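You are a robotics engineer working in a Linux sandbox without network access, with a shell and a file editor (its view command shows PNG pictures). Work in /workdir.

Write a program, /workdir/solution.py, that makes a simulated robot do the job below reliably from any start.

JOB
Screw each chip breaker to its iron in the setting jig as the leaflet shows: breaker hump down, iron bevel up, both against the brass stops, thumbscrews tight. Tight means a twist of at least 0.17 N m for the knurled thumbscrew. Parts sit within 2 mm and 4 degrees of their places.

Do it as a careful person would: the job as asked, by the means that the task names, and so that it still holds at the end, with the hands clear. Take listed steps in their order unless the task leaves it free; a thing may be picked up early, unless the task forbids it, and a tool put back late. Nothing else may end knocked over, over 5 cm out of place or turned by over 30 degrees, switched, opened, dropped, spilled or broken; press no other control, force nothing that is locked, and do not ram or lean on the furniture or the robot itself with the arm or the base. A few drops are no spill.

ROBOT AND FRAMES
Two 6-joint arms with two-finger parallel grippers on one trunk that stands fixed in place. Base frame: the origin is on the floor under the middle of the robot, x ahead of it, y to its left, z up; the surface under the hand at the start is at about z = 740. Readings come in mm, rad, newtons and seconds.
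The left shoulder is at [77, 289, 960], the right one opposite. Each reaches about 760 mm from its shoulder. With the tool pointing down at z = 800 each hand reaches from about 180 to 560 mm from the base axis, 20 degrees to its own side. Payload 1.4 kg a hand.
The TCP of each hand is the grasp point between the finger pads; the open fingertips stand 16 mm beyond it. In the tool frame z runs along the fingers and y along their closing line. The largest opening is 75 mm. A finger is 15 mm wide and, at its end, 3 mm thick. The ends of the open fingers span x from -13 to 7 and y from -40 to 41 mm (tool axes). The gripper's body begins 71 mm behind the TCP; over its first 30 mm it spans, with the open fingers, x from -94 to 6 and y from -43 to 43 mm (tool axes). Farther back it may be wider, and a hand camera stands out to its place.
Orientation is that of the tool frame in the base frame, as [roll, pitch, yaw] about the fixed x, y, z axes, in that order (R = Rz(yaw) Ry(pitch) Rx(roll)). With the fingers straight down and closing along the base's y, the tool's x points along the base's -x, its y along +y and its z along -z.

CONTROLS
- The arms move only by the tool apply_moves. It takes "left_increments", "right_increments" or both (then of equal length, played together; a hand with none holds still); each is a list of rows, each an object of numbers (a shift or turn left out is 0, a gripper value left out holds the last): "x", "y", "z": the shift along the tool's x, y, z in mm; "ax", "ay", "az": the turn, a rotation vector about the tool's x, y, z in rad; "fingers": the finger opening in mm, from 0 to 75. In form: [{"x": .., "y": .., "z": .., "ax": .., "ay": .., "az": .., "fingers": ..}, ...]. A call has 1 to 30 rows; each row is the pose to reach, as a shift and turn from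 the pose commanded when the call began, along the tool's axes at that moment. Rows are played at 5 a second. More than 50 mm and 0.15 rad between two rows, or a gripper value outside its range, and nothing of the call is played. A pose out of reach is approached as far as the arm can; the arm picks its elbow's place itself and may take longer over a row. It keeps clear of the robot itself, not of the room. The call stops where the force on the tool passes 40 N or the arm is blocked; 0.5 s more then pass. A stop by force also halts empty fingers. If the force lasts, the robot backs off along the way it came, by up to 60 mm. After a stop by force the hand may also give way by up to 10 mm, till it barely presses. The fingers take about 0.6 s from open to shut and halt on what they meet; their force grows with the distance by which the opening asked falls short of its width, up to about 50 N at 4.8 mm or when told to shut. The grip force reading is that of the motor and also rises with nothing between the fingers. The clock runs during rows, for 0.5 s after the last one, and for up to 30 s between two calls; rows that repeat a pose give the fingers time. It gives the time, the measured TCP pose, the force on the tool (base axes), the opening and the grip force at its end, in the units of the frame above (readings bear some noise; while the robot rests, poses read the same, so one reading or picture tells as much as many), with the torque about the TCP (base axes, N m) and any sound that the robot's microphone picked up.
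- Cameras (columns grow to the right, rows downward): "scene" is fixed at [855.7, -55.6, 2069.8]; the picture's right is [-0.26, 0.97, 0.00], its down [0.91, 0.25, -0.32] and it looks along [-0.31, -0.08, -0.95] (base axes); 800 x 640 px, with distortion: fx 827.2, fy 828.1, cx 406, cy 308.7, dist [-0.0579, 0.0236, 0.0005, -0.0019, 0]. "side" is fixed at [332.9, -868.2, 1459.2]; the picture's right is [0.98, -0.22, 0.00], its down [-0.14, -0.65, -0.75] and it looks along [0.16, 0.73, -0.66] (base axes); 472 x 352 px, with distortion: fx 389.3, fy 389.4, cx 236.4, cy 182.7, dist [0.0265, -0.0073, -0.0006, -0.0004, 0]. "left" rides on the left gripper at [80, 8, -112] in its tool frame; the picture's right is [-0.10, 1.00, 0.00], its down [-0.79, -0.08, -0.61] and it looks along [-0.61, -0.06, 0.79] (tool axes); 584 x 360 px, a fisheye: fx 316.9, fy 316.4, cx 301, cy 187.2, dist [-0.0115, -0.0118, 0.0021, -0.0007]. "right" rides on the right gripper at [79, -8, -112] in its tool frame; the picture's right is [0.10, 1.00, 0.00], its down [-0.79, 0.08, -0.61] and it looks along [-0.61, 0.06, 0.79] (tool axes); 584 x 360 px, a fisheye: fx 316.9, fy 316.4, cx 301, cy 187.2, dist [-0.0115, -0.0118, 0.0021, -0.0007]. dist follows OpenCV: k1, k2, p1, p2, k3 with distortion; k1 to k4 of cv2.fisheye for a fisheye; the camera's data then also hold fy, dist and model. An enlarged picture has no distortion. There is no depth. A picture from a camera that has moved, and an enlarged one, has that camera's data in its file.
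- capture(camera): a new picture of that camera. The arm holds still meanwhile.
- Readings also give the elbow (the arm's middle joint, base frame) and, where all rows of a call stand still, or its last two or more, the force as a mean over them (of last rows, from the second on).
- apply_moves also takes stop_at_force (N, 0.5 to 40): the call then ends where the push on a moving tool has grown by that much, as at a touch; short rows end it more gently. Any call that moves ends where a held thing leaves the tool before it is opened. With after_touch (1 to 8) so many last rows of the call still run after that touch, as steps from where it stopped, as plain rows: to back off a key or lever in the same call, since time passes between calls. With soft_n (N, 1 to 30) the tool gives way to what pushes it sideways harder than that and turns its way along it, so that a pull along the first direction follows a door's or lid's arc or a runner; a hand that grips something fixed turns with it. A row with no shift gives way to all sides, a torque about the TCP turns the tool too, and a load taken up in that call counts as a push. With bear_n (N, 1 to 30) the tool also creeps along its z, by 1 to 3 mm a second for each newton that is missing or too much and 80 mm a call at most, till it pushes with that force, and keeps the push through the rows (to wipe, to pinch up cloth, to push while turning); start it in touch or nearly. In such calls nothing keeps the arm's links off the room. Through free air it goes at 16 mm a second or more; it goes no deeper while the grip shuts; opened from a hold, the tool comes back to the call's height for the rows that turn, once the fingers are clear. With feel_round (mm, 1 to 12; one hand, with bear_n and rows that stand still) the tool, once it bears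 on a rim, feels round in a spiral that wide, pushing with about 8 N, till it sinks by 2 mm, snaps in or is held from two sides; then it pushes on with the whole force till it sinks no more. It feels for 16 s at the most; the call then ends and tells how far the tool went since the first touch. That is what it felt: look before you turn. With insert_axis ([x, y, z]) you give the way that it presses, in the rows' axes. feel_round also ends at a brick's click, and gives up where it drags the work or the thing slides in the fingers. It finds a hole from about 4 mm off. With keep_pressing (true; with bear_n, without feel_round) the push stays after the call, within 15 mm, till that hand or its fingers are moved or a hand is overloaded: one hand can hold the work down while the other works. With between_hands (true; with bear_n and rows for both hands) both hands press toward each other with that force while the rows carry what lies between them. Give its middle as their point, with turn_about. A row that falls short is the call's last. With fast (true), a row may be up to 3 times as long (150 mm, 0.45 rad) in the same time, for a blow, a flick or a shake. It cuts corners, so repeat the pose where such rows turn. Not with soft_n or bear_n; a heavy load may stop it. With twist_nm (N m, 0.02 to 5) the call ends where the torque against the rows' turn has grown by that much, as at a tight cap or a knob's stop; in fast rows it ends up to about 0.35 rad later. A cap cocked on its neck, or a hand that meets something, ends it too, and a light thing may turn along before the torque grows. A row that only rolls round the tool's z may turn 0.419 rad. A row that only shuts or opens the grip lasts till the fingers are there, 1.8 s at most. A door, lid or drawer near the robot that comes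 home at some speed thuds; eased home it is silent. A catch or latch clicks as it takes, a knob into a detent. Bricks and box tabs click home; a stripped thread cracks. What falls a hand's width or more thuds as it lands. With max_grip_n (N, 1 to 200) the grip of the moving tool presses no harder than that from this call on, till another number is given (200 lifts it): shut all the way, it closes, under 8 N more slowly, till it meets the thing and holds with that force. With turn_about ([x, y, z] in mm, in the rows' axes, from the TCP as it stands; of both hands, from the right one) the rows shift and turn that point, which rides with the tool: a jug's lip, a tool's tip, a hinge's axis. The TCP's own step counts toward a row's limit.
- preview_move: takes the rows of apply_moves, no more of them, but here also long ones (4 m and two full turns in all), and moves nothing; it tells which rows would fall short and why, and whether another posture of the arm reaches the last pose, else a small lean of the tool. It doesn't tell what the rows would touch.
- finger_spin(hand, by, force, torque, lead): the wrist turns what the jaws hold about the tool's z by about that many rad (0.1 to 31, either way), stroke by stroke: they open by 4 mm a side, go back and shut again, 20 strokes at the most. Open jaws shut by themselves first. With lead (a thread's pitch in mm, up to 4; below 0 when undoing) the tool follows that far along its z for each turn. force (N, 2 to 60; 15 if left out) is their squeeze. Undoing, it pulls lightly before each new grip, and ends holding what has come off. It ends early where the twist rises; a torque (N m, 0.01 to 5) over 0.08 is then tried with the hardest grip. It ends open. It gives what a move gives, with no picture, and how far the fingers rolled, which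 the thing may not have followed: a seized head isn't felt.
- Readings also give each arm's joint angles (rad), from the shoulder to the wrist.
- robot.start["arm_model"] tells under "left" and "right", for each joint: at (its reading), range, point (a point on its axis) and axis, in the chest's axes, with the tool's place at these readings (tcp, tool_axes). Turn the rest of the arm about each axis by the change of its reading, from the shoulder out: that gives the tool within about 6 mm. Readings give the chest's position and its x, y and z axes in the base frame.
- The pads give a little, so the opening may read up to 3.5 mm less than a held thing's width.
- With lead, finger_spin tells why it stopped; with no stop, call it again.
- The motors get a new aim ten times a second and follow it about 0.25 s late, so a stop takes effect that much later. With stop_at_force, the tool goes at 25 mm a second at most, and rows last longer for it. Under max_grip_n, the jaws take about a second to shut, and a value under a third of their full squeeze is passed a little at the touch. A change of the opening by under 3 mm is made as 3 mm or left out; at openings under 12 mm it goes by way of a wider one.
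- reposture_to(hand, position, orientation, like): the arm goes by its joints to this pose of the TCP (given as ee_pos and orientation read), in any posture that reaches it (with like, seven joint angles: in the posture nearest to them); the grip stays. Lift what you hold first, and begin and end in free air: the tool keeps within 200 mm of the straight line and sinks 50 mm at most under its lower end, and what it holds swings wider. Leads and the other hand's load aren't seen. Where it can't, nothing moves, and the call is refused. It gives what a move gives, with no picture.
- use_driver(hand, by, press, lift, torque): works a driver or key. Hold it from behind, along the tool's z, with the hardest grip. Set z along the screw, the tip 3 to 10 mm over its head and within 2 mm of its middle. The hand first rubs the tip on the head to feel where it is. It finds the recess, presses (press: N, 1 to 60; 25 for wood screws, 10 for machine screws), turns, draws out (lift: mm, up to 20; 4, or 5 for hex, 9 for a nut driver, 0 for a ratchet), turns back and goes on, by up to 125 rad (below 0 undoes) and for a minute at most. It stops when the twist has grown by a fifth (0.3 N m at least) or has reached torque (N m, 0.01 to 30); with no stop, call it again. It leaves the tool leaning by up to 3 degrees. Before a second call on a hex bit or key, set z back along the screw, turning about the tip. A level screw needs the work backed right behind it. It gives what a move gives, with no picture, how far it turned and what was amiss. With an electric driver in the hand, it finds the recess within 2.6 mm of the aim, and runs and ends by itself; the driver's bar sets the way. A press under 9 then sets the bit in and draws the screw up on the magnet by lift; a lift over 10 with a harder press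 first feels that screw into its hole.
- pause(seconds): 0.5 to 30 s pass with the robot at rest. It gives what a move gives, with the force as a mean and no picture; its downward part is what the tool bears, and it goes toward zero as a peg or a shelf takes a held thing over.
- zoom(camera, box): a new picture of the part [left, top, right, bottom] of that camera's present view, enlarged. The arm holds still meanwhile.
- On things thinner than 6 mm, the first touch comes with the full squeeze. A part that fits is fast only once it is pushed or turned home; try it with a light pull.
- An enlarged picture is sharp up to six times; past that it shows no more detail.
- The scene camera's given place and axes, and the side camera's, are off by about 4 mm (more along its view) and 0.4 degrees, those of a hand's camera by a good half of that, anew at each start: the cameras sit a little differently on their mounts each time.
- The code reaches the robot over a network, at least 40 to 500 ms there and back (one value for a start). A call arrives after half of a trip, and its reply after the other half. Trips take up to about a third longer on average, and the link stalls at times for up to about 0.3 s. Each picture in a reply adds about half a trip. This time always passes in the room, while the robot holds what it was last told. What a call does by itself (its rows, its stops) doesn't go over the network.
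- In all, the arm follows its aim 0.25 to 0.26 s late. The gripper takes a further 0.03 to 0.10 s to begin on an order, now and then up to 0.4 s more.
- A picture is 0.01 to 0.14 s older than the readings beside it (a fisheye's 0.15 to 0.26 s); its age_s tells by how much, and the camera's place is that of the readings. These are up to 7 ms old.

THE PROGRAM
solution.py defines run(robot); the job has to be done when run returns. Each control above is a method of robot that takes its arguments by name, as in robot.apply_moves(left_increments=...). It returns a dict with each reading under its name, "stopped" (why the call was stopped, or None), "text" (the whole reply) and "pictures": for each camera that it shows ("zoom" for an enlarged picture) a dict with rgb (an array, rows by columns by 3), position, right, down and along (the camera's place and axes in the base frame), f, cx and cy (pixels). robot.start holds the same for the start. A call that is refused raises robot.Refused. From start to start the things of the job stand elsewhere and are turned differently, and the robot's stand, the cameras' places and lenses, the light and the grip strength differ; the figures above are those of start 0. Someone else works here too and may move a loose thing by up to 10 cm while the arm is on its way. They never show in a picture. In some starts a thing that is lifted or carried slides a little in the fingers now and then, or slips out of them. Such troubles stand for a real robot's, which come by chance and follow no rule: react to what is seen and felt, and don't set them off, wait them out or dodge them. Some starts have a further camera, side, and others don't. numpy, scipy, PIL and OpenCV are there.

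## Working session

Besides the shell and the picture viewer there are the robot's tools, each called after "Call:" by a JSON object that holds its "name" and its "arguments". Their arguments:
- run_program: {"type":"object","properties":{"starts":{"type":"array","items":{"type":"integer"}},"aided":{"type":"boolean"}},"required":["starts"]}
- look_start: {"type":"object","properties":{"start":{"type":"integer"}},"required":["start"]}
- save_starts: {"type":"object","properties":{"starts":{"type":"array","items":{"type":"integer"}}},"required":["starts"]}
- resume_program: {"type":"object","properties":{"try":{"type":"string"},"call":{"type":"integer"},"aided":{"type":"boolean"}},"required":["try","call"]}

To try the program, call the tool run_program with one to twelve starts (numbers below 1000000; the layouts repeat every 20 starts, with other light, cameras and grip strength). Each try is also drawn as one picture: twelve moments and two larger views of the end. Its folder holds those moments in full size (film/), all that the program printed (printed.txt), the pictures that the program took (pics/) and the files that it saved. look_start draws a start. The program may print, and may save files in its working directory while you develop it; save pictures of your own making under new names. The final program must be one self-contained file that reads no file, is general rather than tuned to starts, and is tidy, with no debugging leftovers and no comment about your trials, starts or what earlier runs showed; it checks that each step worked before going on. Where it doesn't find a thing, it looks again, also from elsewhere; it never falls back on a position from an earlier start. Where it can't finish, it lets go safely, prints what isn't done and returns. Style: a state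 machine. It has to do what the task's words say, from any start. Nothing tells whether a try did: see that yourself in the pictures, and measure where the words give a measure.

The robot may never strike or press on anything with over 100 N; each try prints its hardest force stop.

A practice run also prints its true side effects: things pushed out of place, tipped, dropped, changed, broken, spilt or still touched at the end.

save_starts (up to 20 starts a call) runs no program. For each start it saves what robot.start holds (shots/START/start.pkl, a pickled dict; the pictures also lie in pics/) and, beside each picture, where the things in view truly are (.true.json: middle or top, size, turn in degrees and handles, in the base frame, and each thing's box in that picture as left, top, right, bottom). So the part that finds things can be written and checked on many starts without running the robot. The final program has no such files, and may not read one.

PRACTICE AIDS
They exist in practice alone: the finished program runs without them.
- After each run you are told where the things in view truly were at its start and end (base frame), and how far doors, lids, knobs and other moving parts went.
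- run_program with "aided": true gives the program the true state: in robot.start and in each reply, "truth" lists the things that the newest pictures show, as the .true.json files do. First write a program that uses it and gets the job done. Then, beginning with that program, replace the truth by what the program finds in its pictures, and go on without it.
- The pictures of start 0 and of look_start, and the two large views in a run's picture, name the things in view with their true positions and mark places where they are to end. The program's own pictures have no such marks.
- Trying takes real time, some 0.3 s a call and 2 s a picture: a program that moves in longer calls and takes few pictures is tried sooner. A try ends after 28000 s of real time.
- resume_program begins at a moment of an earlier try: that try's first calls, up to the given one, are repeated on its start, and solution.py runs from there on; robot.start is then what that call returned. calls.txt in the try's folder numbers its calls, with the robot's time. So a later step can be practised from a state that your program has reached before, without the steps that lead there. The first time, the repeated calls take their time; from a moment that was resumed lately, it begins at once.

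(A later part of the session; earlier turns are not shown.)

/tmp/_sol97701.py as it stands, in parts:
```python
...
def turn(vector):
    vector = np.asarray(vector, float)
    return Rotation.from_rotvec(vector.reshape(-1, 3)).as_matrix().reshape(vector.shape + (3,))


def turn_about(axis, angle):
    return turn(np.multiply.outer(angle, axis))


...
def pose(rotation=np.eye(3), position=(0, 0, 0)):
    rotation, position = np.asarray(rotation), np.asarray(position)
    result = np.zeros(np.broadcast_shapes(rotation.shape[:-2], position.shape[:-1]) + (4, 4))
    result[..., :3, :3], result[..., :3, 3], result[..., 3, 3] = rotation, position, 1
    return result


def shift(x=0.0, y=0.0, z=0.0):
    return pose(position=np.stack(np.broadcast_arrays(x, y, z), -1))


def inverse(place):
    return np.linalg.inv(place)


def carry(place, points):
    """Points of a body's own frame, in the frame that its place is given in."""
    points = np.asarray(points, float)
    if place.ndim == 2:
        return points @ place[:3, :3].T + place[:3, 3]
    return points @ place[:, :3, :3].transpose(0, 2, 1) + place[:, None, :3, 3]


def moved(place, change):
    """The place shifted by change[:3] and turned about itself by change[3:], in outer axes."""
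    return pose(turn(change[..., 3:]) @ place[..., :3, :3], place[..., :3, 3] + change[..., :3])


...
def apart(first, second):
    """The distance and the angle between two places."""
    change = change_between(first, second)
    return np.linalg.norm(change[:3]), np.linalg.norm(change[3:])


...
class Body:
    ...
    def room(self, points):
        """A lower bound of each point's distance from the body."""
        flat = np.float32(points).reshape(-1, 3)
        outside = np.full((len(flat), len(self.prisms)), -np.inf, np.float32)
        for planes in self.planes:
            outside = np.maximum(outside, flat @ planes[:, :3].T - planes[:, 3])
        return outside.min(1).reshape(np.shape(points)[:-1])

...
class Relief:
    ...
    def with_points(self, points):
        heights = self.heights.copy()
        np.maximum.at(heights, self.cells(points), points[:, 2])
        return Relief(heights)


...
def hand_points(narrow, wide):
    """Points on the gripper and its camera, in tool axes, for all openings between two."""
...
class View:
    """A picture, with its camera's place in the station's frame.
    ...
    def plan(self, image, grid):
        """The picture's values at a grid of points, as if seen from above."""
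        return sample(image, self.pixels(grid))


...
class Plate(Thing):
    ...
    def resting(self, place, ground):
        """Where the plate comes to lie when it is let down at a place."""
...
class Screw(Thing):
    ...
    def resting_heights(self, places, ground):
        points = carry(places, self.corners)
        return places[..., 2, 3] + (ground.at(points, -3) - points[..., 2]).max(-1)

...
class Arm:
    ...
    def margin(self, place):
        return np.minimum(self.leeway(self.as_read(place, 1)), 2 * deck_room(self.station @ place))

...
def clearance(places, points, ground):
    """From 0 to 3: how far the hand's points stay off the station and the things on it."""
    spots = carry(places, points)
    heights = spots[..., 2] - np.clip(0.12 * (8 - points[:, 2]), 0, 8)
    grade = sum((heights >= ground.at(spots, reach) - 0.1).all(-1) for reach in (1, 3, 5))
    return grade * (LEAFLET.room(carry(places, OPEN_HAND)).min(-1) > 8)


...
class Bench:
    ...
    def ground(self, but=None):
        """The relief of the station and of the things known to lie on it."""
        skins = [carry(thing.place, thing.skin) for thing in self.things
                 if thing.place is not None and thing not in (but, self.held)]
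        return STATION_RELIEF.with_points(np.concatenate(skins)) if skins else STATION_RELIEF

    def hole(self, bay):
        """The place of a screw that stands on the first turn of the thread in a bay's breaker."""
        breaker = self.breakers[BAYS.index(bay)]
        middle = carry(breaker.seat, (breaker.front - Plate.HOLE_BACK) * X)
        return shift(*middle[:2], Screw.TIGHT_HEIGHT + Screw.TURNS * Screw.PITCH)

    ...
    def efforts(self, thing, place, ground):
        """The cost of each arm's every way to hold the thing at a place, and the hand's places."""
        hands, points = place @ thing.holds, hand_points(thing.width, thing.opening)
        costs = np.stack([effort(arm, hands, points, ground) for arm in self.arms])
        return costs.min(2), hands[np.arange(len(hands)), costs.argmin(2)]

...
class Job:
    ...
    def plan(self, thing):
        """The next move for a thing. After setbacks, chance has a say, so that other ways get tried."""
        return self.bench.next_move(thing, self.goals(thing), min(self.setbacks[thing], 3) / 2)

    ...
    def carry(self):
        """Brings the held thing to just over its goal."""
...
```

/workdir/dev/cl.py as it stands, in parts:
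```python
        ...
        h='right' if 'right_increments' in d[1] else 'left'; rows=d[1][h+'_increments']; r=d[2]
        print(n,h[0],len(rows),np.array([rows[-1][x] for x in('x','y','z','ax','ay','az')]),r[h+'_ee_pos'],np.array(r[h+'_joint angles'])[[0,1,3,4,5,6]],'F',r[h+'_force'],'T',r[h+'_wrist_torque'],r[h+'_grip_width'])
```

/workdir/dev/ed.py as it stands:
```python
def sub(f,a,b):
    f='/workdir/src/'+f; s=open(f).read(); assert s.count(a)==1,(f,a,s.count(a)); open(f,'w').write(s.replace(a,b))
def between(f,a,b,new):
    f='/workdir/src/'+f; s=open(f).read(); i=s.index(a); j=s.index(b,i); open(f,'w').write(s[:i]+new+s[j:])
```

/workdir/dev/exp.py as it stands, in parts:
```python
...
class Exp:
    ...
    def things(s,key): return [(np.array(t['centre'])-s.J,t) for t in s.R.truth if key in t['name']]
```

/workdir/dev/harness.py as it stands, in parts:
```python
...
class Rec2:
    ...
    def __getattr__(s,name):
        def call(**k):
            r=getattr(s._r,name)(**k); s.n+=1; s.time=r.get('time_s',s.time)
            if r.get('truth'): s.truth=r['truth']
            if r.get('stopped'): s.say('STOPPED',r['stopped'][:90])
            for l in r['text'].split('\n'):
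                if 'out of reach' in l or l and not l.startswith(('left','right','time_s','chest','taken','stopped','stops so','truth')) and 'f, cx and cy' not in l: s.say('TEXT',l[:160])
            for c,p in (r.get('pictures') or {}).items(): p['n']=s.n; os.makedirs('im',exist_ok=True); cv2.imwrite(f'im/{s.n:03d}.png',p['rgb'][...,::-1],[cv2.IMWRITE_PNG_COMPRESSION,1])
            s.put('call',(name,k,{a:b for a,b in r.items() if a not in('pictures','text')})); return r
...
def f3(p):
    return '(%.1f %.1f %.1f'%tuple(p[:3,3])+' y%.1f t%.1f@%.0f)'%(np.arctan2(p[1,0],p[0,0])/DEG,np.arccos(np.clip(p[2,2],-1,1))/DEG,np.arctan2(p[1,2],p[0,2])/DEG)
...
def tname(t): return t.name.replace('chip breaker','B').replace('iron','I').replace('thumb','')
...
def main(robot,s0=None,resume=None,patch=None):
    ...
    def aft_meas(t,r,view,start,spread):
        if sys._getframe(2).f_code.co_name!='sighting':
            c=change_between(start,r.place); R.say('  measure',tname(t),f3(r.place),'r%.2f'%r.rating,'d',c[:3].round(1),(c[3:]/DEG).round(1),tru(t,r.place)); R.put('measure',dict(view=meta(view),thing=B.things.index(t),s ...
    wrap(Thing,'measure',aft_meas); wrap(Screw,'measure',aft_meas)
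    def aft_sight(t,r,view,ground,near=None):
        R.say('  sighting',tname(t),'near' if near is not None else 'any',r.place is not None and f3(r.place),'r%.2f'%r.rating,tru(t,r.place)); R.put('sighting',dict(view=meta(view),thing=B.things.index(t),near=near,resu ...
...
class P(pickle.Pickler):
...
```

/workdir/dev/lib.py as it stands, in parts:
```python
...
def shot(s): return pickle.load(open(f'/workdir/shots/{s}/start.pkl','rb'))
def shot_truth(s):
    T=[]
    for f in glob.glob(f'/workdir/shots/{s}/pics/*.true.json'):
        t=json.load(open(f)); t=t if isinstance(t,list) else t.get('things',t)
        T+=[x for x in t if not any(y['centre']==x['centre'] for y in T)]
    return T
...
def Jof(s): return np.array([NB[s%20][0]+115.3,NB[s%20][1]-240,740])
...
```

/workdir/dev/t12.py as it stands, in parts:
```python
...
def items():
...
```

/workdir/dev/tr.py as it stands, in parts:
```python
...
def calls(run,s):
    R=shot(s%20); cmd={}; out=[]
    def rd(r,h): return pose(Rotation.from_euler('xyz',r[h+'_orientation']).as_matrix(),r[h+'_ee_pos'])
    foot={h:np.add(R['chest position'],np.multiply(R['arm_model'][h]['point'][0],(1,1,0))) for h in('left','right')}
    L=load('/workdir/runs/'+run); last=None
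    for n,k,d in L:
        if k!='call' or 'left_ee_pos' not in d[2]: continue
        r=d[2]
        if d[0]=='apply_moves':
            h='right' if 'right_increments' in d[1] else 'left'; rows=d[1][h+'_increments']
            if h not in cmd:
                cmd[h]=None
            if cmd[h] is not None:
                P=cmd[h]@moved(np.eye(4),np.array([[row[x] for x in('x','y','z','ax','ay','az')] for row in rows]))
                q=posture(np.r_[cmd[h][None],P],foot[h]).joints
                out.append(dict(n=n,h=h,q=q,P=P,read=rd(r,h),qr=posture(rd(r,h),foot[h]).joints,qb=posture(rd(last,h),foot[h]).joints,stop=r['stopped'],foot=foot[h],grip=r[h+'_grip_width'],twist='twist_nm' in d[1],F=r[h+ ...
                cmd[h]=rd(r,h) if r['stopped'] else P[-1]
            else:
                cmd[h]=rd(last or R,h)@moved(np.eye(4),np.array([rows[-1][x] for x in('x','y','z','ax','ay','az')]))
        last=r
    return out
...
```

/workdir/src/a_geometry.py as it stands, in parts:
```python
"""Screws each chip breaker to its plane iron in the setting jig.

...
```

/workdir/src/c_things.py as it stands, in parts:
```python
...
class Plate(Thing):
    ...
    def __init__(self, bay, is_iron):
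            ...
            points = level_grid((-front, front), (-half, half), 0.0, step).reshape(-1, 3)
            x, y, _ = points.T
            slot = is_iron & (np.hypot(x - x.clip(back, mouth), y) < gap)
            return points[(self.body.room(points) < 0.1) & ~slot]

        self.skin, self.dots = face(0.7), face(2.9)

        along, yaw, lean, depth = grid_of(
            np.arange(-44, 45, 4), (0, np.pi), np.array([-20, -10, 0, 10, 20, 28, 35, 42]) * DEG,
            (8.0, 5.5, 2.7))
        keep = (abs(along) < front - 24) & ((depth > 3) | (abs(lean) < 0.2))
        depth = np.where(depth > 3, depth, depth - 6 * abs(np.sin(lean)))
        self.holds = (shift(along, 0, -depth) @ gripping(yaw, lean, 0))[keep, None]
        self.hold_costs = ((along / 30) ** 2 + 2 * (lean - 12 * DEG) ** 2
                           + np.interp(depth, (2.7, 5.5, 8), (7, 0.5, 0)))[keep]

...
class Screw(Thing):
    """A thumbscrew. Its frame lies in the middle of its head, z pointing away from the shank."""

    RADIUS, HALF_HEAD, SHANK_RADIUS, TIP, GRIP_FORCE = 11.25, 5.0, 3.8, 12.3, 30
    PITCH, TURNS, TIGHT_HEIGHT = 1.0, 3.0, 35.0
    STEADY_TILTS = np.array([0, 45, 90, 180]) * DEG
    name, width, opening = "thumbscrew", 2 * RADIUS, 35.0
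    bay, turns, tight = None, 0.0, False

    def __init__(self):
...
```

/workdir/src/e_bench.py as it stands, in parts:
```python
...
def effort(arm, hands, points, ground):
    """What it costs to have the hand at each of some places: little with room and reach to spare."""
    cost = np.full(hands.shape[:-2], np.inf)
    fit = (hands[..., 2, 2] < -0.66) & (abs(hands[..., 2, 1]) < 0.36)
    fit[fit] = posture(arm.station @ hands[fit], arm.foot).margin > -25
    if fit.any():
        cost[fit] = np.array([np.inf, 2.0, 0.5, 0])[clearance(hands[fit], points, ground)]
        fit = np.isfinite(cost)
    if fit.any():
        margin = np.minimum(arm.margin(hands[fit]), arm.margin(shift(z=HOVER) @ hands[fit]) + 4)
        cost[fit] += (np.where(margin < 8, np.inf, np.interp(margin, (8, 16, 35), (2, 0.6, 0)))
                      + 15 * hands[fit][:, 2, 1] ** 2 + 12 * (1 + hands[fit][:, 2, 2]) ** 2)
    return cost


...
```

```bash
cd /workdir/dev; sed -i 's/def aft_sight(t,r,view,ground,near=None):/def aft_sight(t,r,view,ground,near=None,*more):/; s/except Exception: R.say(.CRASH.,traceback.format_exc()); raise/except Exception as e: R.say("CRASH",traceback.format_exc()); print("CRASH",repr(e)[:200])/' harness.py
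cat > mock.py <<'EOF'
# offline smoke test: ideal robot and ideal perception, with random drops
from harness import *
import harness
s=int(sys.argv[1]); DROP=float(sys.argv[2]) if len(sys.argv)>2 else 0; rng=np.random.default_rng(s); J=Jof(s); ST=pose(position=J)
os.makedirs(f'/workdir/runs/m_start{s}',exist_ok=True); os.chdir(f'/workdir/runs/m_start{s}'); cv2.imwrite=lambda *a: None
class Fake:
    class Refused(Exception): pass
    def __init__(f):
        f.start=shot(s%20); f.t=0; f.held=None; f.open={'left':75.,'right':75.}; f.turn={}
        f.p={h:pose(Rotation.from_euler('xyz',f.start[h+'_orientation']).as_matrix(),f.start[h+'_ee_pos']) for h in f.open}
    def reply(f,stop=None):
        r=dict(stopped=stop,text='',time_s=f.t)
        for h,p in f.p.items(): r.update({h+'_ee_pos':p[:3,3],h+'_orientation':Rotation.from_matrix(p[:3,:3]).as_euler('xyz'),h+'_grip_width':f.open[h],h+'_force':[0,0,0],h+'_wrist_torque':[0,0,0]})
        return r
    def pause(f,seconds): f.t+=seconds; return f.reply()
    def capture(f,camera): return dict(f.reply(),pictures={camera:dict(f.start['pictures'][camera])})
    def zoom(f,camera,box): return dict(f.reply(),pictures={'zoom':dict(f.start['pictures'][camera])})
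    def rest(f,t):
        g=STATION_RELIEF.with_points(np.concatenate([carry(T[x],x.skin) for x in T if x is not t])); p=T[t]
        if isinstance(t,Plate): T[t]=t.seat if apart(p,t.seat)[0]<7 else t.resting(p,g); return
        for b in BAYS:
            if apart(B.hole(b),p)[0]<5 and p[2,2]>.98: T[t]=B.hole(b)@shift(z=-min(3,f.turn.get(t,0))); return
        tilt=np.arccos(p[2,2].clip(-1,1))/DEG; new=0 if tilt<10 else 44 if tilt<69 else 90 if tilt<117 else 180
        T[t]=p=pose(turn_about(Z,np.arctan2(p[1,2],p[0,2]))@turn_about(Y,new*DEG),p[:3,3]); p[2,3]=t.resting_heights(p,g)
    def apply_moves(f,left_increments=None,right_increments=None,twist_nm=None,**k):
        h='left' if left_increments else 'right'; rows=left_increments or right_increments; assert 0<len(rows)<=30; p0=f.p[h]; f.t+=.2*len(rows)+.7
        for r in rows:
            last=f.p[h]; f.p[h]=p0@pose(turn([r['ax'],r['ay'],r['az']]),[r['x'],r['y'],r['z']]); d=apart(last,f.p[h]); assert d[0]<50 and d[1]<.15,d
            hand=inverse(ST)@f.p[h]; tip=carry(hand,[1,0,16])
            if 'fingers' in r:
                assert 0<=r['fingers']<=75
                if f.held and r['fingers']>0 and f.held[0]==h: t=f.held[1]; f.held=None; f.rest(t)
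                f.open[h]=r['fingers']
                if r['fingers']==0:
                    t=min(T,key=lambda t:t.body.room(carry(inverse(T[t]),tip-3*hand[:3,2])))
                    if t.body.room(carry(inverse(T[t]),tip))<9: f.held=(h,t,inverse(hand)@T[t]); f.open[h]=t.width
            if f.held and f.held[0]==h:
                t=f.held[1]
                if twist_nm:
                    f.turn[t]=f.turn.get(t,0)+d[1]/6.283
                    if f.turn[t]>3: return f.reply('torque')
                elif JOB.move.how=='turn': pass
                else:
                    T[t]=hand@f.held[2]
                    if d[0]>8 and rng.random()<DROP:
                        f.held=None; f.open[h]=0.; T[t]=moved(T[t],rng.normal(size=6)*(8,8,0,*([.1]*3 if isinstance(t,Plate) else [1]*3))); f.rest(t); return f.reply('the held thing left the tool')
            elif JOB.move and JOB.move.how=='drag' and tip[2]<T[JOB.move.thing][2,3]: T[JOB.move.thing]=shift(x=.85*(f.p[h]-last)[0,3])@T[JOB.move.thing]
        return f.reply()
def seen(t,view,near,far=12):
    if isinstance(t,Plate): return Sighting(T[t].copy(),.9) if near is None or apart(near,T[t])[0]<far else Sighting(near,.1)
    x=min(B.screws,key=lambda x:apart(T[x],near)[0]); return Sighting(T[x].copy(),.85 if apart(T[x],near)[0]<far else .1)
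REAL='real' in sys.argv
def both(cls,name,fake):
    real=getattr(cls,name); calls=[0]
    def g(self,*a,**k):
        calls[0]+=1
        if calls[0]%25==1 and sys._getframe(2).f_code.co_name!='sighting':
            try: r=real(self,*a,**k); name=='spots' and list(r)
            except Trouble: pass
        return fake(self,*a,**k)
    setattr(cls,name,g)
both(Thing,'measure',lambda t,v,p,sp:seen(t,v,p)); both(Screw,'measure',lambda t,v,p,sp:seen(t,v,p))
both(Plate,'sighting',lambda t,v,g,near=None:seen(t,v,near)); both(Screw,'sighting',lambda t,v,g,near,*a:seen(t,v,near))
both(Screw,'spots',lambda t,v,g:[T[x][:3,3] for x in B.screws if not any(y is not t and y.place is not None and apart(y.place,T[x])[0]<12 for y in B.screws)])
View.frames=lambda v,p,border=6: np.ones(np.shape(p)[:-1],bool)
lib.match_station=lambda *a: Fit(np.zeros(6),np.eye(6)*1e4,100,.9); View.wood_colour=lambda v: np.array([180.,140,90]); lib.station_guesses=lambda p:[ST]
def patch(job,R):
    global T,B,JOB; JOB=job; B=job.bench; T={}; tr=shot_truth(s%20)
    for p in B.breakers+B.irons: T[p]=truth_plate(p,tr,J); T[p][2,3]=19
    for t,x in zip(B.screws,[x for x in tr if 'thumbscrew' in x['name']]):
        T[t]=p=pose(turn_about(Z,rng.uniform(0,6.3))@turn_about(Y,x['tilt']*DEG),x['centre']-J); p[2,3]=t.resting_heights(p,STATION_RELIEF)
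def truth_plate(P,truth,J):
    t=[t for t in truth if t['name']==P.name.replace(' iron',' plane iron')][0]; c=np.array(t['centre'])-J; return pose(turn_about(Z,(t['yaw']+180)*DEG),(c[0],c[1],19))
main(Fake(),s,patch=patch)
EOF
(timeout 500 python3 mock.py 4 0.01 & timeout 500 python3 mock.py 3 0.01; wait) 2>&1 | tail -12; ./sm m_ | cut -c1-900; grep -h -A12 CRASH ../runs/m_*/log.txt | tail -14
```

```text
troubles 1 moves 11 seated 6 tight 3 t 902
troubles 4 moves 14 seated 5 tight 2 t 869
m_start3 29:wBr <39 the held thing left the tool> [39 carry the right arm didn't get there: the held thing left the tool] 41:search 48:nBr 77:mBl 106:wBr 134:mIr 161:wIr 188:nIr 213:nIr 244:Sl 270:T 350:Sr 376:T 456:Sr 482:T END troubles 1 moves 11 tight 3 real 19 cpu 19 t=902 learnfail 0
m_start4 30:wBr 59:DnBl 73:nBr 102:DmBl 117:mBr 147:mIr 173:mIr 199:DwIr 209:wIr 235:DnIr 246:nIr 273:nIr <283 the held thing left the tool> [283 carry the right arm didn't get there: the held thing left the tool] 285:search [288 choose no way is known to fetch the narrow iron] 288:search [289 choose no way is known to fetch the narrow iron] 289:search [290 choose no way is known to fetch the narrow iron] 296:Sr 322:T 411:Sr 437:T END troubles 4 moves 14 tight 2 real 40 cpu 39 t=869 learnfail 0
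```

```bash
cd /workdir/dev; ./lg m_start4 265 289 "learn\|CHOOSE$" | tail -12
```

```text
[285 415] SEARCH
[288 422]   sighting narrow I near (-195.0 -235.0 44.0 y-90.0 t0.0@-41) r0.10 
[288 422]   sighting narrow I any (-76.7 69.4 35.7 y-7.6 t11.1@102) r0.90 
[288 422] TROUBLE choose no way is known to fetch the narrow iron
[288 422] PRINT choose: no way is known to fetch the narrow iron
[288 422] RECOVER
[288 422] SEARCH
[289 422]   sighting narrow I near (-76.7 69.4 35.7 y-7.6 t11.1@102) r0.90 
[289 422] TROUBLE choose no way is known to fetch the narrow iron
[289 422] PRINT choose: no way is known to fetch the narrow iron
[289 422] RECOVER
[289 422] SEARCH
```

```bash
cd /workdir/dev; cat > t20.py <<'EOF'
# feasibility of fetching a dropped plate
from harness import *
class Rb: pass
s=int(sys.argv[1]); N=int(sys.argv[2])
r=Rb(); r.start=shot(s); job=Job(r); B=job.bench; B.station=pose(position=Jof(s))
for a in B.arms: a.station=B.station
rng=np.random.default_rng(s); res=[]; t0=time.time()
while len(res)<N:
    t=B.things[rng.integers(6)]
    for p in B.breakers+B.irons: p.seated=p is not t and (t.is_iron and not p.is_iron or p.is_iron==t.is_iron and rng.random()<.5); p.place=p.seat if p.seated else None
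    g=B.ground(but=t); u=rng.choice([0,0,rng.random(),rng.random()])
    src=np.array([rng.choice([-205,-115]),-270 if t.is_iron else 240,0]); yaw=u*rng.choice([90,-90])
    p=t.resting(pose(turn_about(Z,(yaw+rng.normal()*6)*DEG),t.seat[:3,3]*(1-u)+u*src+rng.normal(size=3)*7),g); t.place=p
    m=job.plan(t); res.append((t,p,m))
    if np.isinf(m.cost):
        c=B.efforts(t,p,g)[0]; h=p@t.holds[:,0]; cl=clearance(h,hand_points(t.width,t.opening),g)>0; ok=(h[:,2,2]<-.66)&(abs(h[:,2,1])<.36); mg=np.max([a.margin(h) for a in B.arms],0)>8
        print(tname(t),f3(p),'holds',np.isfinite(c).sum(),'clear',cl.sum(),'ok',ok.sum(),'reach',mg.sum())
print(s,'inf',sum(np.isinf(r[2].cost) for r in res),'of',N,'%.1fs each'%((time.time()-t0)/N))
EOF
(python3 t20.py 4 60 > /tmp/a & python3 t20.py 3 60 >/tmp/b; wait); cat /tmp/a /tmp/b
```

```text
narrow I (-70.9 74.6 35.4 y-5.6 t10.5@107) holds 0 clear 60 ok 874 reach 137
narrow I (-81.1 68.2 34.7 y-4.9 t12.5@90) holds 0 clear 10 ok 874 reach 132
medium B (-91.5 151.4 28.1 y-59.9 t22.9@30) holds 0 clear 466 ok 0 reach 6
narrow I (-77.9 59.2 31.1 y-1.7 t24.1@-107) holds 0 clear 8 ok 0 reach 241
medium B (-94.1 137.0 23.4 y-51.8 t26.0@61) holds 0 clear 242 ok 0 reach 60
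narrow B (-110.2 130.1 24.4 y-32.3 t28.9@81) holds 0 clear 364 ok 0 reach 122
wide I (-99.2 -135.5 29.3 y15.8 t28.0@-90) holds 0 clear 538 ok 0 reach 214
medium I (-79.9 -16.4 36.2 y2.0 t10.2@111) holds 0 clear 88 ok 874 reach 199
4 inf 8 of 60 1.8s each
narrow I (-140.9 -90.1 26.1 y-56.9 t27.5@-147) holds 0 clear 0 ok 0 reach 743
narrow B (-108.3 127.5 25.9 y-36.9 t30.4@76) holds 0 clear 337 ok 0 reach 323
3 inf 2 of 60 2.7s each
```

```bash
cd /workdir/dev; cat > e1.py <<'EOF'
from ed import *
sub('e_bench.py','(abs(hands[..., 2, 1]) < 0.36)','(abs(hands[..., 2, 1]) < 0.55)')
sub('c_things.py','np.arange(-44, 45, 4), (0, np.pi)','np.arange(-60, 61, 4), (0, np.pi)')
sub('c_things.py','''((along / 30) ** 2 + 2 *''','''((along / 30) ** 2 + np.maximum(abs(along) - 44, 0) / 2 + 2 *''')
EOF
python3 e1.py; sed -i 's/<.36)/<.55)/' t20.py; (python3 t20.py 4 60 > /tmp/a & python3 t20.py 3 60 >/tmp/b; wait); cat /tmp/a /tmp/b; (timeout 500 python3 mock.py 5 0.03 & timeout 500 python3 mock.py 7 0.03; wait) 2>&1 | tail -4; ./sm m_start5 m_start7| cut -c1-1200 | sed 's/<[^>]*>//g; s/carry the [a-z]* arm didn.t get there: the held thing left the tool/drop/g'; grep -h -A12 CRASH ../runs/m_*/log.txt | tail -14
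```

```text
narrow I (-81.1 68.2 34.7 y-4.9 t12.5@90) holds 0 clear 22 ok 1026 reach 152
medium B (-91.5 151.4 28.1 y-59.9 t22.9@30) holds 0 clear 466 ok 646 reach 6
medium B (-94.1 137.0 23.4 y-51.8 t26.0@61) holds 0 clear 242 ok 578 reach 60
4 inf 3 of 60 1.9s each
3 inf 0 of 60 3.1s each
troubles 6 moves 18 seated 6 tight 3 t 1202
troubles 11 moves 23 seated 6 tight 3 t 1289
m_start5 29:wBr 57:nBr  [67 drop] 69:search 76:mBr  [86 drop] 88:search 94:mBr 121:nBl 151:wIr 178:mIr 204:mIr  [214 drop] 216:search 223:mIr 250:nIr  [259 drop] 261:search 267:nIr  [277 drop] 279:search 285:nIr 314:Sr 340:T 425:Sr  [437 drop] 439:search 448:Sr 474:T 551:Sr  565:search 576:Sl 589:search ... 765:T END troubles 11 moves 23 tight 3 real 56 cpu 55 t=1289 learnfail 0
m_start7 31:wBl  [41 drop] 43:search 50:nBl 76:DmBl 87:mBl  [97 drop] 99:search 106:wBr 135:mBl 165:mIr 192:wIr  [202 drop] 204:search 211:wIr 235:DnIr 246:nIr  [256 drop] 258:search 265:nIr 295:Sl 321:T 411:Sr 437:T 529:Sr 562:Sr  [574 drop] 576:search 585:Sr  [597 drop] 599:search 608:Sr 634:T END troubles 6 moves 18 tight 3 real 38 cpu 38 t=1202 learnfail 0
```

Call:
{"name": "run_program", "arguments": {"starts": [104,102,105,106,108,109,110,111,113,114], "aided": true}}

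```text
start 104: the program ran to its end; ended at 1703 s after 982 calls; force stops 0; side effects: none; picture: runs/035_start104/film.png
truly, at the start (base frame, mm): narrow chip breaker middle [560.0, 60.0, 756.0], turned -90.0 degrees; narrow plane iron middle [650.0, -450.0, 757.0], turned -90.0 degrees; medium chip breaker middle [650.0, 60.0, 756.0], turned -90.0 degrees; medium plane iron middle [472.0, -454.0, 757.0], turned -90.0 degrees; wide chip breaker middle [470.0, 60.0, 756.0], turned -90.0 degrees; wide plane iron middle [560.0, -450.0, 757.0], turned -90.0 degrees; knurled thumbscrew middle [381.0, -144.0, 748.0], turned -125.0 degrees; knurled thumbscrew middle [367.0, -233.0, 749.0], turned 56.0 degrees; knurled thumbscrew middle [383.0, -362.0, 749.0], turned 35.0 degrees; plane frog middle [445.0, 332.0, 752.0], turned -90.0 degrees; plane knob middle [560.0, 270.0, 774.0], turned -90.0 degrees; plane handle middle [560.0, 356.0, 805.0], turned -90.0 degrees; knurled handle bolt middle [660.0, 265.0, 812.0], turned -90.0 degrees; steel knob ring middle [435.0, 460.0, 744.0], turned -90.0 degrees
truly, at the end (base frame, mm): narrow chip breaker middle [616.0, -100.0, 764.0], turned -180.0 degrees; narrow plane iron middle [596.0, -100.0, 768.0], turned -180.0 degrees; medium chip breaker middle [616.0, -180.0, 764.0], turned -180.0 degrees; medium plane iron middle [590.0, -180.0, 768.0], turned -180.0 degrees; wide chip breaker middle [616.0, -268.0, 764.0], turned -179.0 degrees; wide plane iron middle [586.0, -268.0, 768.0], turned -179.0 degrees; knurled thumbscrew middle [600.0, -180.0, 771.0], turned 97.0 degrees; knurled thumbscrew middle [600.0, -268.0, 771.0], turned 4.0 degrees; knurled thumbscrew middle [600.0,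 -100.0, 771.0], turned -32.0 degrees; steel knob ring middle [435.0, 460.0, 744.0], turned -90.0 degrees; plane frog middle [445.0, 332.0, 752.0], turned -90.0 degrees; plane handle middle [560.0, 356.0, 805.0], turned -90.0 degrees; grey plane body middle [560.0, 590.0, 776.0], turned -90.0 degrees; plane knob middle [560.0, 270.0, 774.0], turned -90.0 degrees
troubles 4 moves 20 seated 6 tight 3 t 1703

start 102: the program ran to its end; ended at 1474 s after 704 calls; force stops 0; side effects: none; picture: runs/035_start102/film.png
truly, at the start (base frame, mm): narrow chip breaker middle [460.0, 160.0, 756.0], turned -90.0 degrees; narrow plane iron middle [550.0, -350.0, 757.0], turned -90.0 degrees; medium chip breaker middle [550.0, 160.0, 756.0], turned -90.0 degrees; medium plane iron middle [370.0, -350.0, 757.0], turned -90.0 degrees; wide chip breaker middle [370.0, 160.0, 756.0], turned -90.0 degrees; wide plane iron middle [460.0, -350.0, 757.0], turned -90.0 degrees; knurled thumbscrew middle [337.0, -16.0, 748.0], turned -133.0 degrees; knurled thumbscrew middle [326.0, -213.0, 749.0], turned -148.0 degrees; knurled thumbscrew middle [283.0, -197.0, 749.0], turned 3.0 degrees; plane knob middle [460.0, 370.0, 774.0], turned -90.0 degrees; knurled handle bolt middle [560.0, 365.0, 812.0], turned -90.0 degrees; plane frog middle [345.0, 432.0, 752.0], turned -90.0 degrees; plane handle middle [460.0, 456.0, 805.0], turned -90.0 degrees
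truly, at the end (base frame, mm): narrow chip breaker middle [516.0, 0.0, 764.0], turned -179.0 degrees; narrow plane iron middle [496.0, 0.0, 768.0], turned -180.0 degrees; medium chip breaker middle [516.0, -80.0, 764.0], turned -179.0 degrees; medium plane iron middle [490.0, -80.0, 768.0], turned -179.0 degrees; wide chip breaker middle [516.0, -168.0, 764.0], turned -180.0 degrees; wide plane iron middle [486.0, -168.0, 768.0], turned -180.0 degrees; knurled thumbscrew middle [500.0, 0.0, 771.0], turned -83.0 degrees; knurled thumbscrew middle [500.0, -168.0, 771.0], turned -172.0 degrees; knurled thumbscrew middle [500.0, -80.0, 771.0], turned 30.0 degrees; plane frog middle [345.0, 432.0, 752.0], turned -90.0 degrees; steel knob ring middle [335.0, 560.0, 744.0], turned -90.0 degrees; plane handle middle [460.0, 456.0, 805.0], turned -90.0 degrees; plane knob middle [460.0, 370.0, 774.0], turned -90.0 degrees; knurled handle bolt middle [560.0, 365.0, 812.0], turned -90.0 degrees; grey plane body middle [460.0, 690.0, 776.0], turned -90.0 degrees; end rail middle [530.0, -695.0, 749.0], turned 1.0 degrees
troubles 0 moves 11 seated 6 tight 3 t 1472

start 105: the program ran to its end; ended at 1378 s after 763 calls; force stops 0; side effects: none; picture: runs/035_start105/film.png
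truly, at the start (base frame, mm): narrow chip breaker middle [410.0, 110.0, 756.0], turned -90.0 degrees; narrow plane iron middle [500.0, -400.0, 757.0], turned -90.0 degrees; medium chip breaker middle [500.0, 110.0, 756.0], turned -90.0 degrees; medium plane iron middle [320.0, -400.0, 757.0], turned -90.0 degrees; wide chip breaker middle [320.0, 110.0, 756.0], turned -90.0 degrees; wide plane iron middle [410.0, -400.0, 757.0], turned -90.0 degrees; knurled thumbscrew middle [299.0, 7.0, 748.0], turned 52.0 degrees; knurled thumbscrew middle [231.0, -62.0, 748.0], turned 91.0 degrees; knurled thumbscrew middle [255.0, -187.0, 756.0], turned -90.0 degrees; knurled handle bolt middle [510.0, 315.0, 812.0], turned -90.0 degrees; plane knob middle [410.0, 320.0, 774.0], turned -90.0 degrees; plane handle middle [410.0, 406.0, 805.0], turned -90.0 degrees; plane frog middle [295.0, 382.0, 752.0], turned -90.0 degrees; chip breaker leaflet middle [655.0, -219.0, 873.0], turned -92.0 degrees; steel knob ring middle [285.0, 510.0, 744.0], turned -90.0 degrees
truly, at the end (base frame, mm): narrow chip breaker middle [466.0, -50.0, 764.0], turned -180.0 degrees; narrow plane iron middle [446.0, -50.0, 768.0], turned -179.0 degrees; medium chip breaker middle [466.0, -130.0, 764.0], turned -180.0 degrees; medium plane iron middle [440.0, -130.0, 768.0], turned -179.0 degrees; wide chip breaker middle [466.0, -218.0, 764.0], turned -180.0 degrees; wide plane iron middle [436.0, -218.0, 768.0], turned -180.0 degrees; knurled thumbscrew middle [450.0, -130.0, 771.0], turned -70.0 degrees; knurled thumbscrew middle [450.0, -218.0, 771.0], turned 24.0 degrees; knurled thumbscrew middle [450.0, -50.0, 771.0], turned -115.0 degrees; plane frog middle [295.0, 382.0, 752.0],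 turned -90.0 degrees; steel knob ring middle [285.0, 510.0, 744.0], turned -90.0 degrees; plane handle middle [410.0, 406.0, 805.0], turned -90.0 degrees; plane knob middle [410.0, 320.0, 774.0], turned -90.0 degrees; knurled handle bolt middle [510.0, 315.0, 812.0], turned -90.0 degrees; grey plane body middle [410.0, 640.0, 776.0], turned -90.0 degrees; end rail middle [480.0, -745.0, 749.0], turned 1.0 degrees
troubles 1 moves 14 seated 6 tight 3 t 1377

start 106: the program ran to its end; ended at 1683 s after 1038 calls; force stops 0; side effects: none; picture: runs/035_start106/film.png
truly, at the start (base frame, mm): narrow chip breaker middle [460.0, 110.0, 756.0], turned -90.0 degrees; narrow plane iron middle [550.0, -400.0, 757.0], turned -90.0 degrees; medium chip breaker middle [550.0, 110.0, 756.0], turned -90.0 degrees; medium plane iron middle [370.0, -400.0, 757.0], turned -90.0 degrees; wide chip breaker middle [370.0, 110.0, 756.0], turned -90.0 degrees; wide plane iron middle [452.0, -399.0, 757.0], turned -94.0 degrees; knurled thumbscrew middle [262.0, 1.0, 749.0], turned -50.0 degrees; knurled thumbscrew middle [305.0, -135.0, 756.0], turned -90.0 degrees; knurled thumbscrew middle [303.0, -242.0, 749.0], turned -147.0 degrees; plane knob middle [460.0, 320.0, 774.0], turned -90.0 degrees; plane frog middle [345.0, 382.0, 752.0], turned -90.0 degrees; knurled handle bolt middle [560.0, 315.0, 812.0], turned -90.0 degrees; plane handle middle [460.0, 406.0, 805.0], turned -90.0 degrees; steel knob ring middle [335.0, 510.0, 744.0], turned -90.0 degrees
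truly, at the end (base frame, mm): narrow chip breaker middle [516.0, -50.0, 764.0], turned -180.0 degrees; narrow plane iron middle [496.0, -50.0, 768.0], turned -180.0 degrees; medium chip breaker middle [516.0, -130.0, 764.0], turned -180.0 degrees; medium plane iron middle [490.0, -130.0, 768.0], turned 180.0 degrees; wide chip breaker middle [516.0, -218.0, 764.0], turned -180.0 degrees; wide plane iron middle [486.0, -218.0, 768.0], turned -180.0 degrees; knurled thumbscrew middle [500.0, -50.0, 771.0], turned -7.0 degrees; knurled thumbscrew middle [500.0, -218.0, 771.0], turned 171.0 degrees; knurled thumbscrew middle [500.0, -130.0, 772.0], turned -107.0 degrees; plane frog middle [345.0, 382.0, 752.0], turned -90.0 degrees; steel knob ring middle [335.0, 510.0, 744.0], turned -90.0 degrees; plane handle middle [460.0, 406.0, 805.0], turned -90.0 degrees; plane knob middle [460.0, 320.0, 774.0], turned -90.0 degrees; grey plane body middle [460.0, 640.0, 776.0], turned -90.0 degrees; knurled handle bolt middle [560.0, 315.0, 812.0], turned -90.0 degrees
troubles 5 moves 16 seated 6 tight 3 t 1683

start 108: the program ran to its end; ended at 1172 s after 681 calls; force stops 0; side effects: none; picture: runs/035_start108/film.png
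truly, at the start (base frame, mm): narrow chip breaker middle [410.0, 110.0, 756.0], turned -90.0 degrees; narrow plane iron middle [500.0, -400.0, 757.0], turned -90.0 degrees; medium chip breaker middle [500.0, 110.0, 756.0], turned -90.0 degrees; medium plane iron middle [320.0, -400.0, 757.0], turned -90.0 degrees; wide chip breaker middle [320.0, 110.0, 756.0], turned -90.0 degrees; wide plane iron middle [410.0, -400.0, 757.0], turned -90.0 degrees; knurled thumbscrew middle [256.0, 24.0, 749.0], turned -70.0 degrees; knurled thumbscrew middle [291.0, -138.0, 749.0], turned 66.0 degrees; knurled thumbscrew middle [287.0, -218.0, 749.0], turned 103.0 degrees; plane knob middle [410.0, 320.0, 774.0], turned -90.0 degrees; knurled handle bolt middle [510.0, 315.0, 812.0], turned -90.0 degrees; plane frog middle [295.0, 382.0, 752.0], turned -90.0 degrees; plane handle middle [410.0, 406.0, 805.0], turned -90.0 degrees
truly, at the end (base frame, mm): narrow chip breaker middle [466.0, -50.0, 764.0], turned -180.0 degrees; narrow plane iron middle [446.0, -50.0, 768.0], turned -180.0 degrees; medium chip breaker middle [466.0, -130.0, 764.0], turned -180.0 degrees; medium plane iron middle [441.0, -130.0, 768.0], turned -180.0 degrees; wide chip breaker middle [466.0, -218.0, 764.0], turned -180.0 degrees; wide plane iron middle [436.0, -218.0, 768.0], turned -180.0 degrees; knurled thumbscrew middle [450.0, -50.0, 771.0], turned -76.0 degrees; knurled thumbscrew middle [450.0, -218.0, 771.0], turned 41.0 degrees; knurled thumbscrew middle [450.0, -130.0, 771.0], turned 81.0 degrees; plane frog middle [295.0, 382.0, 752.0], turned -90.0 degrees; steel knob ring middle [285.0, 510.0, 744.0], turned -90.0 degrees; plane handle middle [410.0, 406.0, 805.0], turned -90.0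 degrees; plane knob middle [410.0, 320.0, 774.0], turned -90.0 degrees; knurled handle bolt middle [510.0, 315.0, 812.0], turned -90.0 degrees; grey plane body middle [410.0, 640.0, 776.0], turned -90.0 degrees; end rail middle [480.0, -745.0, 749.0], turned 1.0 degrees
troubles 0 moves 12 seated 6 tight 3 t 1172

start 109: the program ran to its end; ended at 1255 s after 762 calls; force stops 0; side effects: none; picture: runs/035_start109/film.png
truly, at the start (base frame, mm): narrow chip breaker middle [410.0, 160.0, 756.0], turned -90.0 degrees; narrow plane iron middle [500.0, -350.0, 757.0], turned -90.0 degrees; medium chip breaker middle [500.0, 160.0, 756.0], turned -90.0 degrees; medium plane iron middle [320.0, -350.0, 757.0], turned -90.0 degrees; wide chip breaker middle [320.0, 160.0, 756.0], turned -90.0 degrees; wide plane iron middle [410.0, -350.0, 757.0], turned -90.0 degrees; knurled thumbscrew middle [245.0, 91.0, 749.0], turned 84.0 degrees; knurled thumbscrew middle [290.0, -76.0, 751.0], turned -85.0 degrees; knurled thumbscrew middle [275.0, -226.0, 749.0], turned 16.0 degrees; plane knob middle [410.0, 370.0, 774.0], turned -90.0 degrees; knurled handle bolt middle [510.0, 365.0, 812.0], turned -90.0 degrees; plane frog middle [295.0, 432.0, 752.0], turned -90.0 degrees; plane handle middle [410.0, 456.0, 805.0], turned -90.0 degrees; chip breaker leaflet middle [680.0, -44.0, 873.0], turned -91.0 degrees
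truly, at the end (base frame, mm): narrow chip breaker middle [465.0, 0.0, 764.0], turned 180.0 degrees; narrow plane iron middle [446.0, 0.0, 768.0], turned -180.0 degrees; medium chip breaker middle [466.0, -80.0, 764.0], turned -180.0 degrees; medium plane iron middle [441.0, -80.0, 768.0], turned -180.0 degrees; wide chip breaker middle [466.0, -168.0, 764.0], turned 180.0 degrees; wide plane iron middle [436.0, -168.0, 768.0], turned -180.0 degrees; knurled thumbscrew middle [449.0, 0.0, 771.0], turned 4.0 degrees; knurled thumbscrew middle [450.0, -168.0, 771.0], turned -44.0 degrees; knurled thumbscrew middle [450.0, -80.0, 771.0], turned 28.0 degrees; plane frog middle [295.0, 432.0, 752.0], turned -90.0 degrees; plane handle middle [410.0, 456.0, 805.0], turned -90.0 degrees; steel knob ring middle [285.0, 560.0, 744.0], turned -90.0 degrees; plane knob middle [410.0, 370.0, 774.0], turned -90.0 degrees; knurled handle bolt middle [510.0, 365.0, 812.0], turned -90.0 degrees; grey plane body middle [410.0, 690.0, 776.0], turned -90.0 degrees; end rail middle [480.0, -695.0, 749.0], turned 1.0 degrees
troubles 0 moves 13 seated 6 tight 3 t 1255

start 110: the program ran to its end; ended at 1308 s after 800 calls; force stops 0; side effects: none; picture: runs/035_start110/film.png
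truly, at the start (base frame, mm): narrow chip breaker middle [510.0, 60.0, 756.0], turned -90.0 degrees; narrow plane iron middle [600.0, -450.0, 757.0], turned -90.0 degrees; medium chip breaker middle [600.0, 60.0, 756.0], turned -90.0 degrees; medium plane iron middle [433.0, -439.0, 757.0], turned -92.0 degrees; wide chip breaker middle [420.0, 60.0, 756.0], turned -90.0 degrees; wide plane iron middle [510.0, -450.0, 757.0], turned -90.0 degrees; knurled thumbscrew middle [377.0, -67.0, 749.0], turned 137.0 degrees; knurled thumbscrew middle [385.0, -157.0, 749.0], turned 71.0 degrees; knurled thumbscrew middle [390.0, -233.0, 751.0], turned -99.0 degrees; plane knob middle [510.0, 270.0, 774.0], turned -90.0 degrees; plane frog middle [395.0, 332.0, 752.0], turned -90.0 degrees; knurled handle bolt middle [610.0, 265.0, 812.0], turned -90.0 degrees; plane handle middle [510.0, 356.0, 805.0], turned -90.0 degrees; steel knob ring middle [385.0, 460.0, 744.0], turned -90.0 degrees
truly, at the end (base frame, mm): narrow chip breaker middle [566.0, -100.0, 764.0], turned -180.0 degrees; narrow plane iron middle [546.0, -100.0, 768.0], turned -179.0 degrees; medium chip breaker middle [566.0, -180.0, 764.0], turned -179.0 degrees; medium plane iron middle [541.0, -180.0, 768.0], turned -180.0 degrees; wide chip breaker middle [566.0, -268.0, 764.0], turned -179.0 degrees; wide plane iron middle [536.0, -268.0, 768.0], turned -180.0 degrees; knurled thumbscrew middle [550.0, -100.0, 771.0], turned 70.0 degrees; knurled thumbscrew middle [550.0, -180.0, 771.0], turned -42.0 degrees; knurled thumbscrew middle [550.0, -268.0, 771.0], turned -57.0 degrees; steel knob ring middle [385.0, 460.0, 744.0], turned -90.0 degrees; plane frog middle [395.0, 332.0, 752.0], turned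 -90.0 degrees; plane handle middle [510.0, 356.0, 805.0], turned -90.0 degrees; grey plane body middle [510.0, 590.0, 776.0], turned -90.0 degrees; plane knob middle [510.0, 270.0, 774.0], turned -90.0 degrees
troubles 1 moves 16 seated 6 tight 3 t 1307

start 111: the program ran to its end; ended at 1273 s after 681 calls; force stops 0; side effects: none; picture: runs/035_start111/film.png
truly, at the start (base frame, mm): narrow chip breaker middle [460.0, 110.0, 756.0], turned -90.0 degrees; narrow plane iron middle [550.0, -400.0, 757.0], turned -90.0 degrees; medium chip breaker middle [550.0, 110.0, 756.0], turned -90.0 degrees; medium plane iron middle [367.0, -384.0, 757.0], turned -90.0 degrees; wide chip breaker middle [370.0, 110.0, 756.0], turned -90.0 degrees; wide plane iron middle [469.0, -400.0, 757.0], turned -93.0 degrees; knurled thumbscrew middle [313.0, -26.0, 749.0], turned -101.0 degrees; knurled thumbscrew middle [347.0, -156.0, 748.0], turned -21.0 degrees; knurled thumbscrew middle [282.0, -246.0, 749.0], turned 78.0 degrees; plane knob middle [460.0, 320.0, 774.0], turned -90.0 degrees; plane frog middle [345.0, 382.0, 752.0], turned -90.0 degrees; knurled handle bolt middle [560.0, 315.0, 812.0], turned -90.0 degrees; plane handle middle [460.0, 406.0, 805.0], turned -90.0 degrees; steel knob ring middle [335.0, 510.0, 744.0], turned -90.0 degrees
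truly, at the end (base frame, mm): narrow chip breaker middle [515.0, -50.0, 764.0], turned 180.0 degrees; narrow plane iron middle [496.0, -50.0, 768.0], turned 180.0 degrees; medium chip breaker middle [516.0, -130.0, 764.0], turned -180.0 degrees; medium plane iron middle [490.0, -130.0, 768.0], turned -180.0 degrees; wide chip breaker middle [516.0, -218.0, 764.0], turned -179.0 degrees; wide plane iron middle [486.0, -218.0, 768.0], turned -179.0 degrees; knurled thumbscrew middle [500.0, -130.0, 771.0], turned -84.0 degrees; knurled thumbscrew middle [500.0, -218.0, 771.0], turned -70.0 degrees; knurled thumbscrew middle [499.0, -50.0, 771.0], turned 119.0 degrees; plane frog middle [345.0, 382.0, 752.0], turned -90.0 degrees; steel knob ring middle [335.0, 510.0, 744.0], turned -90.0 degrees; plane handle middle [460.0, 406.0, 805.0], turned -90.0 degrees; plane knob middle [460.0, 320.0, 774.0], turned -90.0 degrees; grey plane body middle [460.0, 640.0, 776.0], turned -90.0 degrees; knurled handle bolt middle [560.0, 315.0, 812.0], turned -90.0 degrees
troubles 1 moves 12 seated 6 tight 3 t 1272

start 113: the program ran to its end; ended at 1304 s after 706 calls; force stops 0; side effects: none; picture: runs/035_start113/film.png
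truly, at the start (base frame, mm): narrow chip breaker middle [460.0, 210.0, 756.0], turned -90.0 degrees; narrow plane iron middle [539.0, -302.0, 757.0], turned -90.0 degrees; medium chip breaker middle [550.0, 210.0, 756.0], turned -90.0 degrees; medium plane iron middle [380.0, -302.0, 757.0], turned -87.0 degrees; wide chip breaker middle [370.0, 210.0, 756.0], turned -90.0 degrees; wide plane iron middle [460.0, -300.0, 757.0], turned -90.0 degrees; knurled thumbscrew middle [299.0, 96.0, 749.0], turned 108.0 degrees; knurled thumbscrew middle [276.0, -60.0, 749.0], turned 127.0 degrees; knurled thumbscrew middle [328.0, -147.0, 749.0], turned 165.0 degrees; plane knob middle [460.0, 420.0, 774.0], turned -90.0 degrees; plane frog middle [345.0, 482.0, 752.0], turned -90.0 degrees; knurled handle bolt middle [560.0, 415.0, 812.0], turned -90.0 degrees; plane handle middle [460.0, 506.0, 805.0], turned -90.0 degrees; steel knob ring middle [335.0, 610.0, 744.0], turned -90.0 degrees
truly, at the end (base frame, mm): narrow chip breaker middle [516.0, 50.0, 764.0], turned -180.0 degrees; narrow plane iron middle [496.0, 50.0, 768.0], turned -180.0 degrees; medium chip breaker middle [516.0, -30.0, 764.0], turned -179.0 degrees; medium plane iron middle [490.0, -30.0, 768.0], turned -179.0 degrees; wide chip breaker middle [516.0, -118.0, 764.0], turned -180.0 degrees; wide plane iron middle [486.0, -118.0, 768.0], turned -179.0 degrees; knurled thumbscrew middle [500.0, 50.0, 771.0], turned 5.0 degrees; knurled thumbscrew middle [500.0, -118.0, 771.0], turned 37.0 degrees; knurled thumbscrew middle [500.0, -30.0, 771.0], turned -98.0 degrees; plane frog middle [345.0, 482.0, 752.0], turned -90.0 degrees; plane handle middle [460.0, 506.0, 805.0], turned -90.0 degrees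; steel knob ring middle [335.0, 610.0, 744.0], turned -90.0 degrees; plane knob middle [460.0, 420.0, 774.0], turned -90.0 degrees; knurled handle bolt middle [560.0, 415.0, 812.0], turned -90.0 degrees; end rail middle [530.0, -645.0, 749.0], turned 1.0 degrees; grey plane body middle [460.0, 740.0, 776.0], turned -90.0 degrees
troubles 0 moves 11 seated 6 tight 3 t 1303

start 114: the program ran to its end; ended at 1252 s after 735 calls; force stops 1, the hardest at 40 N; side effects: none; picture: runs/035_start114/film.png
truly, at the start (base frame, mm): narrow chip breaker middle [410.0, 210.0, 756.0], turned -90.0 degrees; narrow plane iron middle [480.0, -301.0, 757.0], turned -89.0 degrees; medium chip breaker middle [500.0, 210.0, 756.0], turned -90.0 degrees; medium plane iron middle [320.0, -300.0, 757.0], turned -90.0 degrees; wide chip breaker middle [320.0, 210.0, 756.0], turned -90.0 degrees; wide plane iron middle [400.0, -298.0, 757.0], turned -92.0 degrees; knurled thumbscrew middle [284.0, 78.0, 749.0], turned 70.0 degrees; knurled thumbscrew middle [282.0, 1.0, 749.0], turned -136.0 degrees; knurled thumbscrew middle [265.0, -137.0, 749.0], turned -89.0 degrees; plane knob middle [410.0, 420.0, 774.0], turned -90.0 degrees; knurled handle bolt middle [510.0, 415.0, 812.0], turned -90.0 degrees; plane frog middle [295.0, 482.0, 752.0], turned -90.0 degrees; plane handle middle [410.0, 506.0, 805.0], turned -90.0 degrees
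truly, at the end (base frame, mm): narrow chip breaker middle [466.0, 50.0, 764.0], turned 180.0 degrees; narrow plane iron middle [287.0, -267.0, 757.0], turned -90.0 degrees; medium chip breaker middle [466.0, -30.0, 764.0], turned -180.0 degrees; medium plane iron middle [440.0, -30.0, 768.0], turned -180.0 degrees; wide chip breaker middle [466.0, -118.0, 764.0], turned -180.0 degrees; wide plane iron middle [436.0, -118.0, 768.0], turned -179.0 degrees; knurled thumbscrew middle [284.0, 78.0, 749.0], turned 70.0 degrees; knurled thumbscrew middle [450.0, -118.0, 771.0], turned -167.0 degrees; knurled thumbscrew middle [450.0, -30.0, 771.0], turned -111.0 degrees; plane frog middle [295.0, 482.0, 752.0], turned -90.0 degrees; plane handle middle [410.0, 506.0, 805.0], turned -90.0 degrees; plane knob middle [410.0, 420.0, 774.0], turned -90.0 degrees; steel knob ring middle [285.0, 610.0, 744.0], turned -90.0 degrees; knurled handle bolt middle [510.0, 415.0, 812.0], turned -90.0 degrees; end rail middle [480.0, -645.0, 749.0], turned 1.0 degrees; grey plane body middle [410.0, 740.0, 776.0], turned -90.0 degrees
troubles 16 moves 27 seated 5 tight 2 t 1252
```

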